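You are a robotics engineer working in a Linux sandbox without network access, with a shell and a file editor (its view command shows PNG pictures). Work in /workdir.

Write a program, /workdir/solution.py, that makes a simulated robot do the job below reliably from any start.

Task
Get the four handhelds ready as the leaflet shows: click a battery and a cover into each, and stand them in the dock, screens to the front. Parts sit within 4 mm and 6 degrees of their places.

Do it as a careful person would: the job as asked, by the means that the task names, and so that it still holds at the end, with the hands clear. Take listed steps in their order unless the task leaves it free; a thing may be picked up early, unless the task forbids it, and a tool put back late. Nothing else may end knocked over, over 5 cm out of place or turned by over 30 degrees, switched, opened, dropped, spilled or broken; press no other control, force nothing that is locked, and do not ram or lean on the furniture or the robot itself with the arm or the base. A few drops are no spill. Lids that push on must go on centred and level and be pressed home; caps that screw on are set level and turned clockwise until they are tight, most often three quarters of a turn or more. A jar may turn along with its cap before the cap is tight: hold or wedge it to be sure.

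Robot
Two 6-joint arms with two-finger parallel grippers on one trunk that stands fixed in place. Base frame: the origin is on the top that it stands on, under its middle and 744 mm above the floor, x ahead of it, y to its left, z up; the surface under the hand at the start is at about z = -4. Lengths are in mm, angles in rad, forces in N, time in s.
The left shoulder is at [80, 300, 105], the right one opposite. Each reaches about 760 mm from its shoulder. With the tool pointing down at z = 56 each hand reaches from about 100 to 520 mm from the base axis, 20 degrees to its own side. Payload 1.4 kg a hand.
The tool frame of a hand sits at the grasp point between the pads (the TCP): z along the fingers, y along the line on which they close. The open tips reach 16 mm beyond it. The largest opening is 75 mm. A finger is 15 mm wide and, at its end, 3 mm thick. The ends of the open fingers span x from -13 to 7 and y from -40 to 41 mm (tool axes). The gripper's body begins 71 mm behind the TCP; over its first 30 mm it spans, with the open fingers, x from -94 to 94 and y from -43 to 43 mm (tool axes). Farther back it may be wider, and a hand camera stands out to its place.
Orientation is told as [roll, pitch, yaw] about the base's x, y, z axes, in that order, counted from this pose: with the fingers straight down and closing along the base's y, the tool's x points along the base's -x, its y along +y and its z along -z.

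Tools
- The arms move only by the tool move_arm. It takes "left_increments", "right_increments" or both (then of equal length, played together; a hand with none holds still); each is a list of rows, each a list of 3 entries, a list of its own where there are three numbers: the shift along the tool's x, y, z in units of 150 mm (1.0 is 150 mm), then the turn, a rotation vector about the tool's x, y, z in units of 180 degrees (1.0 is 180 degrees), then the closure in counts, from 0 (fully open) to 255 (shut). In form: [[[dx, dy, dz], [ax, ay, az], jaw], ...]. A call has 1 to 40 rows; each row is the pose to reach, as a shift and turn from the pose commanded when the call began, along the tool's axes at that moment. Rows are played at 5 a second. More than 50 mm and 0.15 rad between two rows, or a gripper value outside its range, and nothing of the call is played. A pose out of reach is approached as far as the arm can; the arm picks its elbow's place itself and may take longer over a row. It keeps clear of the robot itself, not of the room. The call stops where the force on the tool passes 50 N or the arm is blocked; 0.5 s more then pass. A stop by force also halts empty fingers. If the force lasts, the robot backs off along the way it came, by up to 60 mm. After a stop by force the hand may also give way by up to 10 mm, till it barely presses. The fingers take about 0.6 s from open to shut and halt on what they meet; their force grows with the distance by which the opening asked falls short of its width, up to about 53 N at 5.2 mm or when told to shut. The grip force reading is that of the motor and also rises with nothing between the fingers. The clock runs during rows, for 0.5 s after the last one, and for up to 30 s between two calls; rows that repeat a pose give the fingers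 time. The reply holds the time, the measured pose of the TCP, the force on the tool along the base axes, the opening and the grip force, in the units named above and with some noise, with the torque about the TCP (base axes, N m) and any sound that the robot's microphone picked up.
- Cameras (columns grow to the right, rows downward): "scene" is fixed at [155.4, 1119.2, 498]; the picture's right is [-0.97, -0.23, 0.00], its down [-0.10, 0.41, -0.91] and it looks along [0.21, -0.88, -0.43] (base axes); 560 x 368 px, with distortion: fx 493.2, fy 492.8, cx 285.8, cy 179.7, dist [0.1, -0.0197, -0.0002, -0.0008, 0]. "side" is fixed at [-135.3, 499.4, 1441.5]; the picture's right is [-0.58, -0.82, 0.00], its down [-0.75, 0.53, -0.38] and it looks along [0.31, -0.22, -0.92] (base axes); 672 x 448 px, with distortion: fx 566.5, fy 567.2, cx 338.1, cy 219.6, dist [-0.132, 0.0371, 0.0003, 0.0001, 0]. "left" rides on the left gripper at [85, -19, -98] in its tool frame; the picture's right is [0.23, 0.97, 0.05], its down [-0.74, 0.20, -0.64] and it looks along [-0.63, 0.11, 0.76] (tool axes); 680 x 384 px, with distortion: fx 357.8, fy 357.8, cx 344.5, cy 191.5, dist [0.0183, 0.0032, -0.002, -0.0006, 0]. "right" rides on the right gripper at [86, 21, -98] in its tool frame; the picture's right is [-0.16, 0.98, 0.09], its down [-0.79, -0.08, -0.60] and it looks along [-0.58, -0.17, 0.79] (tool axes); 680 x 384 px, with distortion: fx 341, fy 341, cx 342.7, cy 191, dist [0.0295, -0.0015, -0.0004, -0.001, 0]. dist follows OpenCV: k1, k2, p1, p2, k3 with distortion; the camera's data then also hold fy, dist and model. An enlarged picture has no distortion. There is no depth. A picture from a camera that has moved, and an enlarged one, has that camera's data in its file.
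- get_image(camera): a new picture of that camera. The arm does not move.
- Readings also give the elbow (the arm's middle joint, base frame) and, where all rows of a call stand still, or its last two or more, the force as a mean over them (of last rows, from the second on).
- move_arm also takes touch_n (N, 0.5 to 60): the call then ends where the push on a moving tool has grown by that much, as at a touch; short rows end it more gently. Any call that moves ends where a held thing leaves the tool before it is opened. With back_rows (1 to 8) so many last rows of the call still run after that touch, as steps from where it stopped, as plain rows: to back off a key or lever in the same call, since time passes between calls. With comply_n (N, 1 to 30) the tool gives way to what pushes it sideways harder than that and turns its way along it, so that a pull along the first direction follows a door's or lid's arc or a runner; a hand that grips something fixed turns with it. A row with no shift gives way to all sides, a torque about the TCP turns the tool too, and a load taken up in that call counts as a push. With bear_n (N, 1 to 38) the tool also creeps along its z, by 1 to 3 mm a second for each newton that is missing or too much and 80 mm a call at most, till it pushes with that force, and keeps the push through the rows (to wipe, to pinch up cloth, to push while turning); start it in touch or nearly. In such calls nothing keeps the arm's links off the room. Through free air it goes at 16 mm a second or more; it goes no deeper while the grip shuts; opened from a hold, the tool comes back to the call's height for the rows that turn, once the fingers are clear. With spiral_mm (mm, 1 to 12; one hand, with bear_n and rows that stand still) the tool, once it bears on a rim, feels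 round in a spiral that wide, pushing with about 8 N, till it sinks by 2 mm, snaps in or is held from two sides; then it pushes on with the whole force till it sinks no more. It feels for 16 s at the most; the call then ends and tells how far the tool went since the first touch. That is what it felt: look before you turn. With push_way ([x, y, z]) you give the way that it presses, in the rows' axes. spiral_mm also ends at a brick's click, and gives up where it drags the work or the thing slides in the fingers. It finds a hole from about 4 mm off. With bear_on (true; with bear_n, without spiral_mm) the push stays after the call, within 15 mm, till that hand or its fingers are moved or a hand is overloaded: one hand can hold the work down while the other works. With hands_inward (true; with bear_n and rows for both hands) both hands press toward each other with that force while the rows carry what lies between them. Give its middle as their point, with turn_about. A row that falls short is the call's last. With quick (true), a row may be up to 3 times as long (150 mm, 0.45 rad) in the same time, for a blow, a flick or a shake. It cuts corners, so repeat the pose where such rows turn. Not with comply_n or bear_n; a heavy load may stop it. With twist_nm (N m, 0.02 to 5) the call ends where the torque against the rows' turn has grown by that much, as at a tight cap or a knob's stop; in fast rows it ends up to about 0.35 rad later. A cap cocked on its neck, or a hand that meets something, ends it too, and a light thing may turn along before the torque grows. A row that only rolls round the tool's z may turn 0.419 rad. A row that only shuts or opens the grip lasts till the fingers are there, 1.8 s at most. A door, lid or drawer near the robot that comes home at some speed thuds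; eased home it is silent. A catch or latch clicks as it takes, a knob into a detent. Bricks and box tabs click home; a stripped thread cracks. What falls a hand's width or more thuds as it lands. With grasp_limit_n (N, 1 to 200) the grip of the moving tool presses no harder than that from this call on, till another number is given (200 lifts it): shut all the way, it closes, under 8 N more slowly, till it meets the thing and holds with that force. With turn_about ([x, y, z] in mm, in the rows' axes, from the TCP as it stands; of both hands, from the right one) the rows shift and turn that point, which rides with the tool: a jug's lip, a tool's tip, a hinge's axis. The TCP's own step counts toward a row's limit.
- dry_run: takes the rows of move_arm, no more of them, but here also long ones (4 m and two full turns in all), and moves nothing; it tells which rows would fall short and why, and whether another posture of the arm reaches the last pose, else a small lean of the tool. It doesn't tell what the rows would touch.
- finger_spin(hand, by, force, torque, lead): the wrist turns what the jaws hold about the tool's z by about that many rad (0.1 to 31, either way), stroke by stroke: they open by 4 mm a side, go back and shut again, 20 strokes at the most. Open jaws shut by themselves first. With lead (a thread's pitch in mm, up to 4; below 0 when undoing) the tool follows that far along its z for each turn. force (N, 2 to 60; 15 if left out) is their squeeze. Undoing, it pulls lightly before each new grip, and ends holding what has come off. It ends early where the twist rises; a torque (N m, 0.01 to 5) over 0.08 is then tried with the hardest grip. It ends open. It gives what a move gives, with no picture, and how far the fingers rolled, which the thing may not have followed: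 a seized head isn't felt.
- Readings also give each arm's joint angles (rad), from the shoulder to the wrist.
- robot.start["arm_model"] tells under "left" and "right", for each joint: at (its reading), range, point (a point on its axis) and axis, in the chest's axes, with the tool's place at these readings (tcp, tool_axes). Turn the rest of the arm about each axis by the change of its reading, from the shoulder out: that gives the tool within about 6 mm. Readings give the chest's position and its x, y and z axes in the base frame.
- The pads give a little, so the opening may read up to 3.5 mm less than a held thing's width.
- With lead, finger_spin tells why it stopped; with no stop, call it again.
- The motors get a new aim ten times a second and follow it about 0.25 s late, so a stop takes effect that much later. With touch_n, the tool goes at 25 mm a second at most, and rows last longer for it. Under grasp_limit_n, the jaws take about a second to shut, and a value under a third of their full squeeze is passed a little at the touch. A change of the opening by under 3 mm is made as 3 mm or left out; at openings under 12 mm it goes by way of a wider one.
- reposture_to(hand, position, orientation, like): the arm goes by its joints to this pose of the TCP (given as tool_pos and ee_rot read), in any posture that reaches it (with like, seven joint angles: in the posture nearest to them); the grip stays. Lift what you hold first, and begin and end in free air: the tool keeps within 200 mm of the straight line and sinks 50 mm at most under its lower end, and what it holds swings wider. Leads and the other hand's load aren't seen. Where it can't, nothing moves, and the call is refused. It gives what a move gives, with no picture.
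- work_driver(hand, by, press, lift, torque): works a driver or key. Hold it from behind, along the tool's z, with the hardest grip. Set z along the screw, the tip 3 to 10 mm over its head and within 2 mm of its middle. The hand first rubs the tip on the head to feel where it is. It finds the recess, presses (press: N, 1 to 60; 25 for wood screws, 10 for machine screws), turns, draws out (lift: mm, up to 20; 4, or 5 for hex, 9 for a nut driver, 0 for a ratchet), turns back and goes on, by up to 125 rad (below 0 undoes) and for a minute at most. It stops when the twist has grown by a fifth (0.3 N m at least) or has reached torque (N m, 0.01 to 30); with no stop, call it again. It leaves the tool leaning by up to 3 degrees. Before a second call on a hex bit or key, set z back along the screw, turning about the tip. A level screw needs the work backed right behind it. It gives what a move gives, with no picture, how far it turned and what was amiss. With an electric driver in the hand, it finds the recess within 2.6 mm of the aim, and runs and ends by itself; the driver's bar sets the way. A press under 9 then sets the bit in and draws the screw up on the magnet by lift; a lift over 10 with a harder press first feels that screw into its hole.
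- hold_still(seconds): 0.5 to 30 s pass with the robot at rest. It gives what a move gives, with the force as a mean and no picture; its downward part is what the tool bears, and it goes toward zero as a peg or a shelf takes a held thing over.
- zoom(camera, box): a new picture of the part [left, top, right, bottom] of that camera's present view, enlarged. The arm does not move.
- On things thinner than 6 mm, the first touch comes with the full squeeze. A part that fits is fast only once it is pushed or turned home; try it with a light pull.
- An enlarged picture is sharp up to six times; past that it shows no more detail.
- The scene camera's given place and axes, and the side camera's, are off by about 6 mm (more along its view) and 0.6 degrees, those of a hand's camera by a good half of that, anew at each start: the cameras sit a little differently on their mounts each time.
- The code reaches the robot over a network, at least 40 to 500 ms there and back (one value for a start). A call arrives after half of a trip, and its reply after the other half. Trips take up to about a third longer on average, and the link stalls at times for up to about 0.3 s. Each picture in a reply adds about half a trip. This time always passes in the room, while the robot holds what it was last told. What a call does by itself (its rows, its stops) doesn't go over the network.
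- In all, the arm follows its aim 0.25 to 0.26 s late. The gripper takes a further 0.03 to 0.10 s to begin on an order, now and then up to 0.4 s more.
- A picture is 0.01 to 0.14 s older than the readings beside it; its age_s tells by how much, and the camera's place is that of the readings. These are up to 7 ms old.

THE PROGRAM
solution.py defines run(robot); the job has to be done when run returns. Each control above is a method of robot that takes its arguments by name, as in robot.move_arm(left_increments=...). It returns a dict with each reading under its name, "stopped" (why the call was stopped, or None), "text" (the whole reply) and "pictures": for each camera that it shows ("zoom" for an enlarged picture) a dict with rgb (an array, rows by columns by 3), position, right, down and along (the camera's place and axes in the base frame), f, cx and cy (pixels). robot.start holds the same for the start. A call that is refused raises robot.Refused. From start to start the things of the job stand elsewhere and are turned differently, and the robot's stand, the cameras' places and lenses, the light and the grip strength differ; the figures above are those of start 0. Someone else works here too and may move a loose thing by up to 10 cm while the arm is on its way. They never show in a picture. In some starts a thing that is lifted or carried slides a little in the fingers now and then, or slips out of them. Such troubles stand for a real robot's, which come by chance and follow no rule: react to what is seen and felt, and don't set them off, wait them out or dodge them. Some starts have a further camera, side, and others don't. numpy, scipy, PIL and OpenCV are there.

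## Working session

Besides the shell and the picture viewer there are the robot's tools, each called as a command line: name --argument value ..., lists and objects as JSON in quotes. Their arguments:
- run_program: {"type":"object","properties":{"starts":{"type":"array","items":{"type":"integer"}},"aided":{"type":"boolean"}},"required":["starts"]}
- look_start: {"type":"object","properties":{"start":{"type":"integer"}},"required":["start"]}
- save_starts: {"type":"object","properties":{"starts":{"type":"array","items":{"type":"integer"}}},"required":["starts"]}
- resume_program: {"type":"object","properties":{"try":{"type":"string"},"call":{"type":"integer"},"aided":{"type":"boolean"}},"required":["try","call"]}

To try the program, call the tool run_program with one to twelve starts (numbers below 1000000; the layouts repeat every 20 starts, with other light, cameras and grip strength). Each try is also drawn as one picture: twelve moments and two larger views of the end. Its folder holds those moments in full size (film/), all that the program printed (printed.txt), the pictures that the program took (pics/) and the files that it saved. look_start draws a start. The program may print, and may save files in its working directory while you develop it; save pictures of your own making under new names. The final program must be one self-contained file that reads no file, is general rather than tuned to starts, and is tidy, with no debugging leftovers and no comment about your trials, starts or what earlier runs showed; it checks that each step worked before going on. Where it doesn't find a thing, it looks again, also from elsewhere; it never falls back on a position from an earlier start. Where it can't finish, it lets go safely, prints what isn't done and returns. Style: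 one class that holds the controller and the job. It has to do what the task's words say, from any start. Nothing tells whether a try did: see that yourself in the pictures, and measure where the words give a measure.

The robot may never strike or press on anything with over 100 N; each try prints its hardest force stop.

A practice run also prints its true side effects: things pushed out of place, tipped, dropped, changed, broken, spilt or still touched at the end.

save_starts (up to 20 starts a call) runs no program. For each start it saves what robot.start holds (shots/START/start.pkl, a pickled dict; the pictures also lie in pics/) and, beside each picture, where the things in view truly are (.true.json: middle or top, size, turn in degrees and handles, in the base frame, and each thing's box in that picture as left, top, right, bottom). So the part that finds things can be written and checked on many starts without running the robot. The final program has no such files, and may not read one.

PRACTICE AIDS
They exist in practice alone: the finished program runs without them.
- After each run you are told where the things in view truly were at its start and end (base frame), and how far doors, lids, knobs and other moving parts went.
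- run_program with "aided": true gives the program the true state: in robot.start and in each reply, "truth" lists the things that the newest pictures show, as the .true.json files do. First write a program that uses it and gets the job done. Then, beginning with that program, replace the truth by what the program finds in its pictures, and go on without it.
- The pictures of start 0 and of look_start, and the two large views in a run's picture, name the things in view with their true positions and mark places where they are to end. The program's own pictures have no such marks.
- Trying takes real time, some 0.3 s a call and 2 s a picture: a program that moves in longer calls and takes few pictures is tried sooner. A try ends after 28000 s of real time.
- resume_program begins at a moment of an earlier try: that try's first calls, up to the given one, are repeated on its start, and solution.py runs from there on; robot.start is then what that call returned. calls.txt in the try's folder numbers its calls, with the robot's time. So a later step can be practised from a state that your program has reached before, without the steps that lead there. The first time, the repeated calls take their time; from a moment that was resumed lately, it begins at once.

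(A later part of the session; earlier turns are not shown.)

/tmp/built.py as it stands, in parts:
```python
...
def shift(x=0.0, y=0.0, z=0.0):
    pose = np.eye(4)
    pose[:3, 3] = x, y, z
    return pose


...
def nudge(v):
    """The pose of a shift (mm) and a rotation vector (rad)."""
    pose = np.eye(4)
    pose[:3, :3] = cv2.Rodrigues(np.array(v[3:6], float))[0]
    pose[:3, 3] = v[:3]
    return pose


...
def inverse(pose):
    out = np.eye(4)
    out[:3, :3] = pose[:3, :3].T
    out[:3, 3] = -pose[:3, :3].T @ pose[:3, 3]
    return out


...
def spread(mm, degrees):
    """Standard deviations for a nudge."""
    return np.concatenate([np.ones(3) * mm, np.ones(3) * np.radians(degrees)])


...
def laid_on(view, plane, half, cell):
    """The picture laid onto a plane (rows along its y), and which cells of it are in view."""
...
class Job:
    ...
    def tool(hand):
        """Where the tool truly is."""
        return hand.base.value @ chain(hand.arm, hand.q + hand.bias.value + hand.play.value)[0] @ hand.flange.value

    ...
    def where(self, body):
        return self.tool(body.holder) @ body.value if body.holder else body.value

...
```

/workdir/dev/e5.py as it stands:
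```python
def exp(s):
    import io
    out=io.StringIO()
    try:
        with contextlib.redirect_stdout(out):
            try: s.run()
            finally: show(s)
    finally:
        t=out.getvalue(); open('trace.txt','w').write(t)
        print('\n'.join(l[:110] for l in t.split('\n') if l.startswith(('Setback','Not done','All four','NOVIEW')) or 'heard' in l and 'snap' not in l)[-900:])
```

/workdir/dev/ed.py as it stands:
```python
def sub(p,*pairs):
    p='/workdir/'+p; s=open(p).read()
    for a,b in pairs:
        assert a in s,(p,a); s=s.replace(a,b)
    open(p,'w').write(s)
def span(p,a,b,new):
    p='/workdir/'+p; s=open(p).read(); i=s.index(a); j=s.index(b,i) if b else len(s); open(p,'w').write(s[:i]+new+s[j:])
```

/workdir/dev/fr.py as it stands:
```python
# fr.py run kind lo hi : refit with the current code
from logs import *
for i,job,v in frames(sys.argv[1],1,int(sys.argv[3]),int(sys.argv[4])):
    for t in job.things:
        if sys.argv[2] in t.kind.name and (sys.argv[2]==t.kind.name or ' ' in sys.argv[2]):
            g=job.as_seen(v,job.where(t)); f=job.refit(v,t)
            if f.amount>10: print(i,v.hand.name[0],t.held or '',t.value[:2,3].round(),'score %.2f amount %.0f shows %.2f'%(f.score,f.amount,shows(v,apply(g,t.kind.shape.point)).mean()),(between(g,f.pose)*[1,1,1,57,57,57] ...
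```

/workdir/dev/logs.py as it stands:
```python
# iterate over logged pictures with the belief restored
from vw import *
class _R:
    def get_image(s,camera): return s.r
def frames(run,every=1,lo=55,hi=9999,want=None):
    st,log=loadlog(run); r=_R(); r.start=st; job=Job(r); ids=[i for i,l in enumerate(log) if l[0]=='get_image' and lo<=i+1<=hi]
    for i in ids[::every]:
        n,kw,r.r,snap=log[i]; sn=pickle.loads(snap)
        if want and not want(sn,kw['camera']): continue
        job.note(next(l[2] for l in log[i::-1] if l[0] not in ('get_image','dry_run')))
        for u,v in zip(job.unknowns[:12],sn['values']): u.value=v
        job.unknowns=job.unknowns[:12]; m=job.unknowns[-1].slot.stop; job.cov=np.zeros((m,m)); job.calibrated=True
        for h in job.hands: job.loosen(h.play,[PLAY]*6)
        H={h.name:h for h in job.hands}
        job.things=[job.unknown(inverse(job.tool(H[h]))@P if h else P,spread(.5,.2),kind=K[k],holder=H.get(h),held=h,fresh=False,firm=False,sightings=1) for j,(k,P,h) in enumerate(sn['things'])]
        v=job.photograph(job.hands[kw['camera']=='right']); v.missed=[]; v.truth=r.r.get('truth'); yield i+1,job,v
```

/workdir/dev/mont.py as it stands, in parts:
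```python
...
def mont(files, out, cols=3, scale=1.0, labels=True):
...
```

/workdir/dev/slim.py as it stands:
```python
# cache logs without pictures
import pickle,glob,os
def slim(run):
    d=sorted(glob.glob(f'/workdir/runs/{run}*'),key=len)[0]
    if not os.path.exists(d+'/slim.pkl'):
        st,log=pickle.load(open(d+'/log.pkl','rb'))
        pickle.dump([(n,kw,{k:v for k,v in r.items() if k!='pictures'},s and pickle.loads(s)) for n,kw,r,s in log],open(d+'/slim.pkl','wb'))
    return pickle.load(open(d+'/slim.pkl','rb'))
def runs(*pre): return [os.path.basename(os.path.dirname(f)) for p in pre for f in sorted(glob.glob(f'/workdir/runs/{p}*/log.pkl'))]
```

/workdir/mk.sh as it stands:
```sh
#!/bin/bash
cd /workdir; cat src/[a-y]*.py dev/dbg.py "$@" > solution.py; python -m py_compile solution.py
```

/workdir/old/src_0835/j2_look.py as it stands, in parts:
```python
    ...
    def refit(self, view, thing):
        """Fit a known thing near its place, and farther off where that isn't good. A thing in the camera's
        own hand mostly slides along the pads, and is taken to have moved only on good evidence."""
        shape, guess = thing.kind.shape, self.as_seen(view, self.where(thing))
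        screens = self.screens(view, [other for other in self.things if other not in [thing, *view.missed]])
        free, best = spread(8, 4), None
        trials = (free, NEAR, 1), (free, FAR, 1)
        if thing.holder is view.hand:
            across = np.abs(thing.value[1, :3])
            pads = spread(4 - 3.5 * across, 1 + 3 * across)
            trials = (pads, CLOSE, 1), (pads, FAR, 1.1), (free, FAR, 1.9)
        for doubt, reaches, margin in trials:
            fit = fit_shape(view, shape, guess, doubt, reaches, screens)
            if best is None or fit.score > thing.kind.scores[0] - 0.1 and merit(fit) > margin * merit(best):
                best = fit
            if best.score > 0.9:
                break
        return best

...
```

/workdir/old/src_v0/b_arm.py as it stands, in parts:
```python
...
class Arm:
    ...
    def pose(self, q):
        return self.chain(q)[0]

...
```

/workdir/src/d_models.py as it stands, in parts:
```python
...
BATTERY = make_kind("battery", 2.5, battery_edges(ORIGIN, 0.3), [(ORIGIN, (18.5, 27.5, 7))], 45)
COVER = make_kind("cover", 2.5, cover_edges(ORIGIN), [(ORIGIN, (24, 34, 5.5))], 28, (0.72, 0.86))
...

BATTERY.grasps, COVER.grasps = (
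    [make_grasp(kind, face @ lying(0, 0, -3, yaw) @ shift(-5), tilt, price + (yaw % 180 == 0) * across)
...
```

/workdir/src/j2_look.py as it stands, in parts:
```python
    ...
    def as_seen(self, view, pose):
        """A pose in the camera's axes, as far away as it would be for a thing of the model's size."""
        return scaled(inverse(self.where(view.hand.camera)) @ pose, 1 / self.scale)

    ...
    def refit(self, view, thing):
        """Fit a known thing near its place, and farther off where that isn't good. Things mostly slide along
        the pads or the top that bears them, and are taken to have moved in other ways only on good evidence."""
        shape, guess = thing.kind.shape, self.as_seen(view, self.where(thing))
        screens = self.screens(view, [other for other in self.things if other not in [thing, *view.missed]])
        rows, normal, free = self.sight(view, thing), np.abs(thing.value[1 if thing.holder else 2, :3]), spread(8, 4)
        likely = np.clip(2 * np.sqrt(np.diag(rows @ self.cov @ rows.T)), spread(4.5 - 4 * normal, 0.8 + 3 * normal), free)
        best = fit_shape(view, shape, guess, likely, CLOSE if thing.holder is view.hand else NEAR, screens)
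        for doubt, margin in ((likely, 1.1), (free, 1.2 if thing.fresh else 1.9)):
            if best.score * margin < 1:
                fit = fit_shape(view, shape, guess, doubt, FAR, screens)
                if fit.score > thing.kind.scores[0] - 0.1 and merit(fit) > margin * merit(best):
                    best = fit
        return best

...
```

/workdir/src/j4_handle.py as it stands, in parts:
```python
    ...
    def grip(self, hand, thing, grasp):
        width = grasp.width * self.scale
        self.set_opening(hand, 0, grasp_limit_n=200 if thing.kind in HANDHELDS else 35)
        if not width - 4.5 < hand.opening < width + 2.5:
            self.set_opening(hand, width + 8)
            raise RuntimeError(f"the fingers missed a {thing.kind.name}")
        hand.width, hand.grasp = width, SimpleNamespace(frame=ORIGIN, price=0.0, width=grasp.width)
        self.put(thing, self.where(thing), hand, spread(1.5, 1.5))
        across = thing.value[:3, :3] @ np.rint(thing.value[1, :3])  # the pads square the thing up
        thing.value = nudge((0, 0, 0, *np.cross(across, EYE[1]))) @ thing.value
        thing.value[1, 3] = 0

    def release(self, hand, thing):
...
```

View /workdir/dev/m1.png

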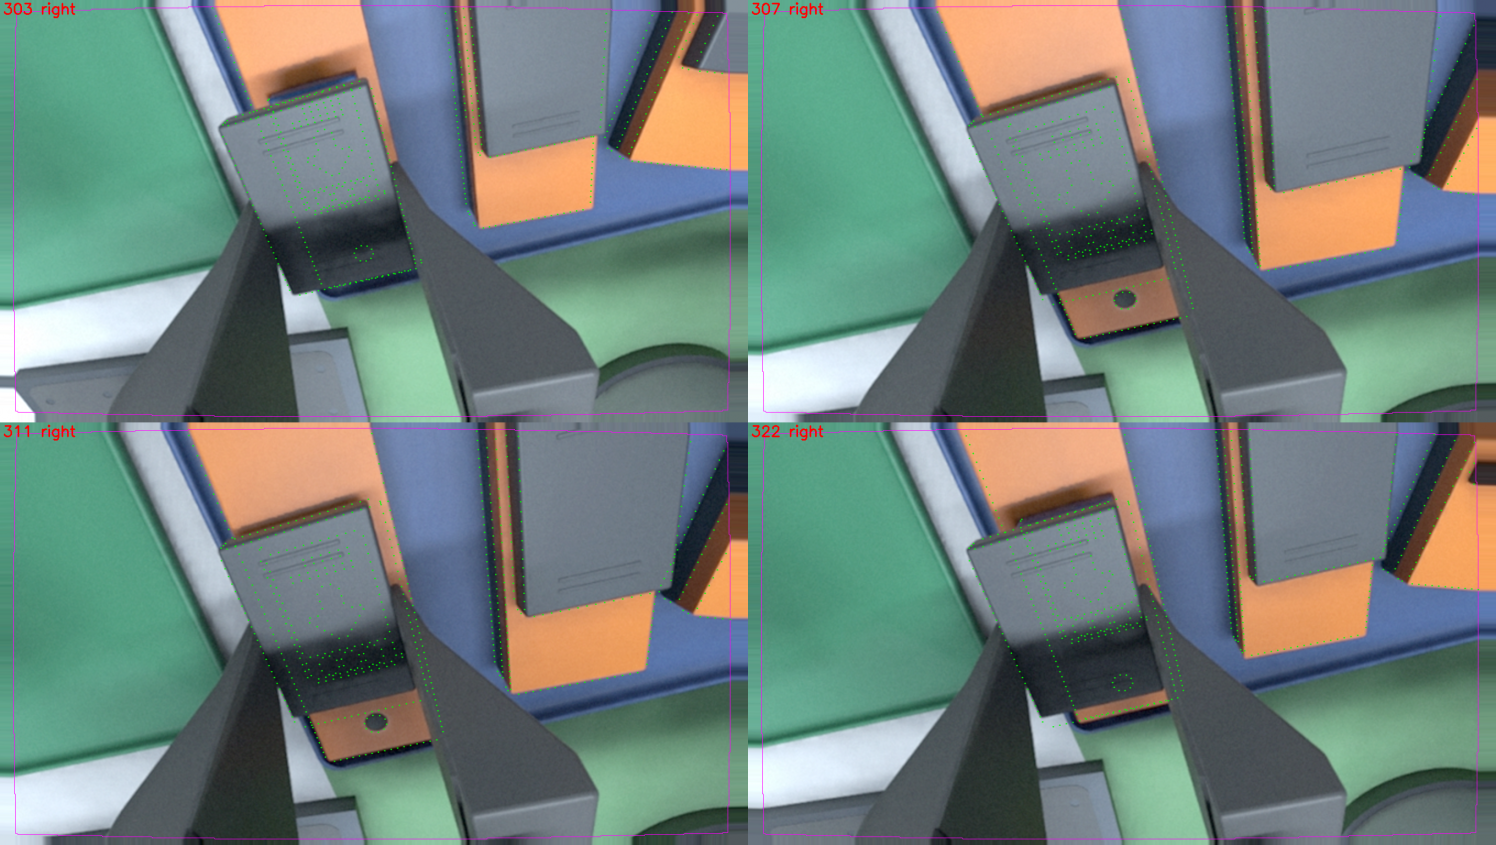

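```bash
cd /workdir/dev && export OMP_NUM_THREADS=1 OPENBLAS_NUM_THREADS=1 && python - <<'EOF'
from ed import *
sub('src/j4_handle.py',('''        self.put(thing, self.where(thing), hand, spread(1.5, 1.5))
        across = thing.value[:3, :3] @ np.rint(thing.value[1, :3])  # the pads square the thing up
        thing.value = nudge((0, 0, 0, *np.cross(across, EYE[1]))) @ thing.value
        thing.value[1, 3] = 0
''','''        held = squared(inverse(self.tool(hand)) @ self.where(thing))
        across = np.abs(held[1, :3])
        self.put(thing, self.tool(hand) @ held, hand, spread(1.5 - 1.3 * across, 0.4 + 1.1 * across))
'''))
sub('src/d_models.py',('''BATTERY.grasps, COVER.grasps = (''','''def squared(held):
    """The nearest pose in the tool's axes in which a thing sits square and centred between the pads."""
    across = held[:3, :3] @ np.rint(held[1, :3])
    held = nudge((0, 0, 0, *np.cross(across, EYE[1]))) @ held
    return shift(y=-held[1, 3]) @ held


BATTERY.grasps, COVER.grasps = ('''))
sub('src/j2_look.py',('''        for doubt, margin in ((likely, 1.1)''','''        if thing.holder is view.hand:
            guess = self.as_seen(view, self.tool(view.hand) @ squared(thing.value))
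        for doubt, margin in ((likely, 1.1)'''))
EOF
cat > ribs.py <<'EOF'
from logs import *
from slim import runs
ims=[]
for run in runs('023_start4','023_start51','023_start53','023_start57','023_start58'):
    n=0
    for i,job,v in frames(run,3,150,9999,lambda sn,c:any(h==c and k=='cover' for k,P,h in sn['things'])):
        t=next(t for t in job.things if t.holder); f=job.refit(v,t)
        if f.score>.85 and n<3:
            c,seen=laid_on(v,f.pose@shift(z=5.45),(26,36),.2); n+=1
            g=c[...,:3].mean(2); g=g/cv2.GaussianBlur(g,(0,0),15); ims.append(np.dstack([np.clip(128+(g-1)*400,0,255).astype(np.uint8)]*3))
mont(ims,'m1.png',6,1)
EOF
python ribs.py
```

```text
(no output)
```

View /workdir/dev/m1.png

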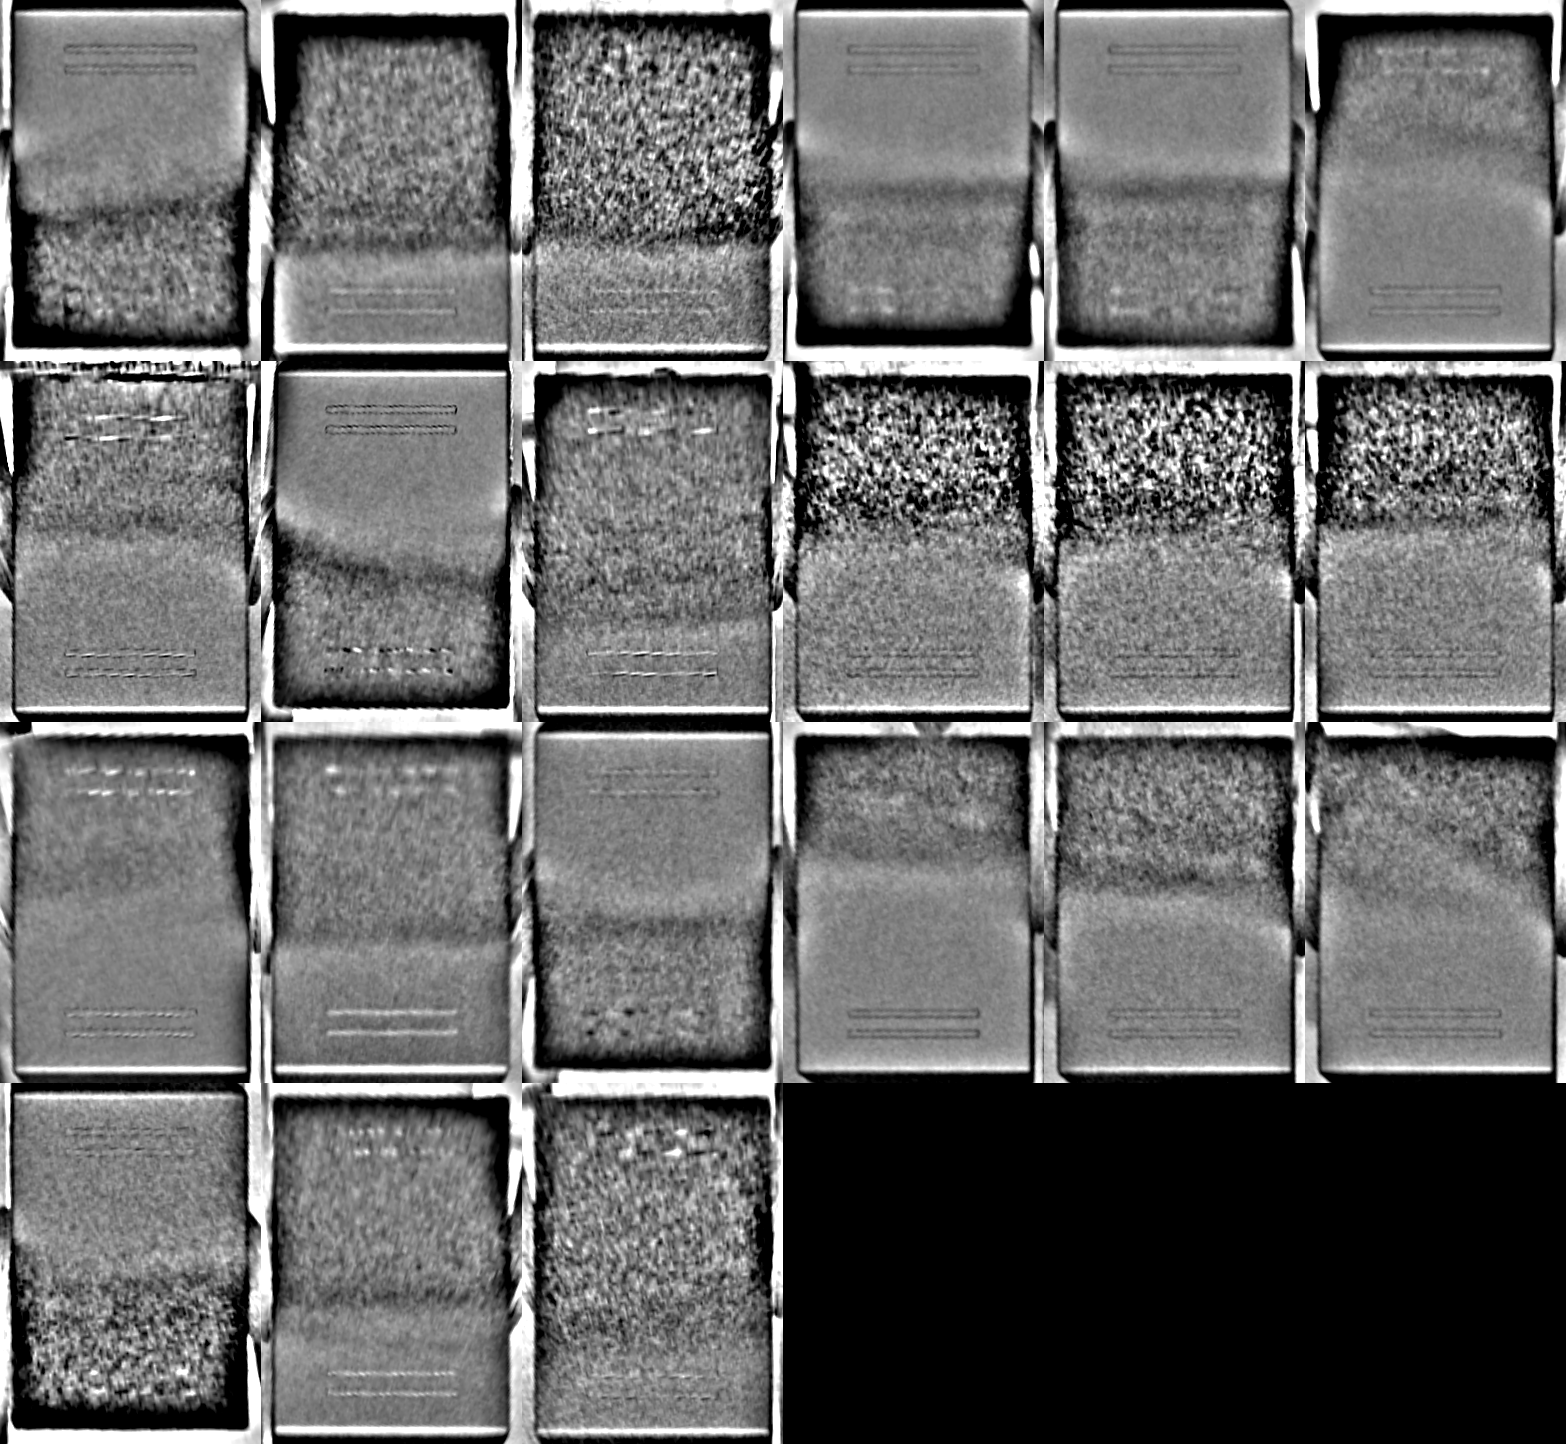

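```bash
cd /workdir/dev && export OMP_NUM_THREADS=1 OPENBLAS_NUM_THREADS=1 && python fr.py 023_start57 cover 300 346 | grep right | cut -c1-100 | head -8; python sim.py 3; cd .. && ./mk.sh dev/e5.py
```

```text
303 r right [-1. -0.] score 0.66 amount 51 shows 0.67 [-0.1  0.3  0.2  1.1  0.1  0.4] [0.1 0.1 0.3 0
307 r right [2. 3.] score 0.82 amount 51 shows 0.65 [-3.6 -1.8 -8.8  0.  -0.2 -0.1] [0.1 0.1 0.3 0.3
311 r right [2. 3.] score 0.82 amount 52 shows 0.65 [-3.6 -1.8 -8.8  0.1 -0.2 -0.1] [0.1 0.1 0.3 0.3
314 r right [2. 3.] score 0.81 amount 51 shows 0.65 [-3.6 -1.8 -8.8  0.1 -0.1 -0. ] [0.1 0.1 0.3 0.3
316 r right [2. 3.] score 0.83 amount 52 shows 0.65 [-3.6 -1.8 -8.8  0.1 -0.1 -0.1] [0.1 0.1 0.3 0.3
318 r right [2. 3.] score 0.81 amount 51 shows 0.65 [-3.6 -1.8 -8.8 -0.2 -0.3 -0.1] [0.1 0.1 0.3 0.3
322 r right [2. 3.] score 0.87 amount 52 shows 0.65 [-3.5 -1.7 -8.6  0.1 -0.  -0.2] [0.1 0.1 0.3 0.3
326 r right [2. 3.] score 0.86 amount 55 shows 0.65 [-3.4 -1.1 -7.   1.5 -0.6  0.1] [0.1 0.1 0.3 0.3
#20 t54 PICK L batt[321, 310, 2] g(-90,0,y5)
#25 t61 INSERT batt[321, 310, 50] emptH[273, 28, 6]  0
#30 t70 PRESS batt[273, 28, 17] emptH[273, 28, 6] 
#36 t84 PICK L batt[233, 393, 2] g(-90,0,y5)
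#42 t95 INSERT batt[233, 393, 50] emptH[271, 121, 6]  0
#47 t103 PRESS batt[271, 121, 17] emptH[271, 121, 6] 
#52 t113 PICK L batt[234, 321, 2] g(0,0,y0)
#57 t125 INSERT batt[234, 321, 50] emptH[273, 197, 6]  0
#62 t137 PRESS batt[273, 197, 17] emptH[273, 197, 6] 
#67 t144 PICK L batt[339, 380, 2] g(-90,10,y5)
#72 t152 INSERT batt[339, 380, 50] emptH[266, -49, 6]  0
#77 t162 PRESS batt[266, -49, 17] emptH[266, -49, 6] 
#83 t176 PICK R cove[251, -210, 1] g(-90,0,y5)
#88 t184 INSERT cove[251, -210, 49] battH[273, 28, 6]  0
#93 t192 PRESS cove[273, 28, 22] battH[273, 28, 6] 
#98 t199 PICK R cove[257, -299, 1] g(-90,0,y5)
#103 t208 INSERT cove[257, -299, 49] battH[266, -49, 6]  0
#108 t216 PRESS cove[266, -49, 22] battH[266, -49, 6] 
#113 t223 PICK R cove[340, -215, 1] g(-90,0,y5)
#118 t231 INSERT cove[340, -215, 49] battH[271, 121, 6]  1
#123 t242 PRESS cove[271, 121, 22] battH[271, 121, 6] 
#129 t259 PICK R cove[365, -294, 1] g(90,0,y-5)
#135 t271 LAY_DOWN cove[365, -294, 49] [130, 0, -3, 0]
#140 t283 PICK L cove[130, 0, -4] g(-90,0,y5)
#146 t297 INSERT cove[130, 0, 44] battH[273, 197, 6]  1
#151 t306 PRESS cove[273, 197, 22] battH[273, 197, 6] 
#156 t315 PICK R coveH[266, -49, 6] g(-90,0,y5)
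#162 t328 HAND_OVER coveH[266, -49, 54] [389, -31, 234, 91] g(90,-35,y36)
#170 t350 STAND coveH[389, -31, 234] 2
#177 t370 PICK R coveH[273, 28, 6] g(-90,0,y5)
#183 t385 HAND_OVER coveH[273, 28, 54] [365, -48, 279, 61] g(90,-35,y36)
#191 t406 STAND coveH[365, -48, 279] 1
#198 t423 PICK L coveH[273, 197, 6] g(90,0,y-5)
#204 t435 HAND_OVER coveH[273, 197, 54] [341, -105, 132, 176] g(90,-35,y36)
#212 t458 STAND coveH[341, -105, 132] 3
#219 t473 PICK R coveH[271, 121, 6] g(-90,0,y5)
#225 t484 HAND_OVER coveH[271, 121, 54] [307, -128, 194, 4] g(90,-35,y36)
#233 t503 STAND coveH[307, -128, 194] 0
All four handhelds stand in the dock.

3 ok docked 4 calls 242 t 533 cpu 22 relays 0 1 0 blind 0 overs 4 setbacks 0 leaf 38 73
```

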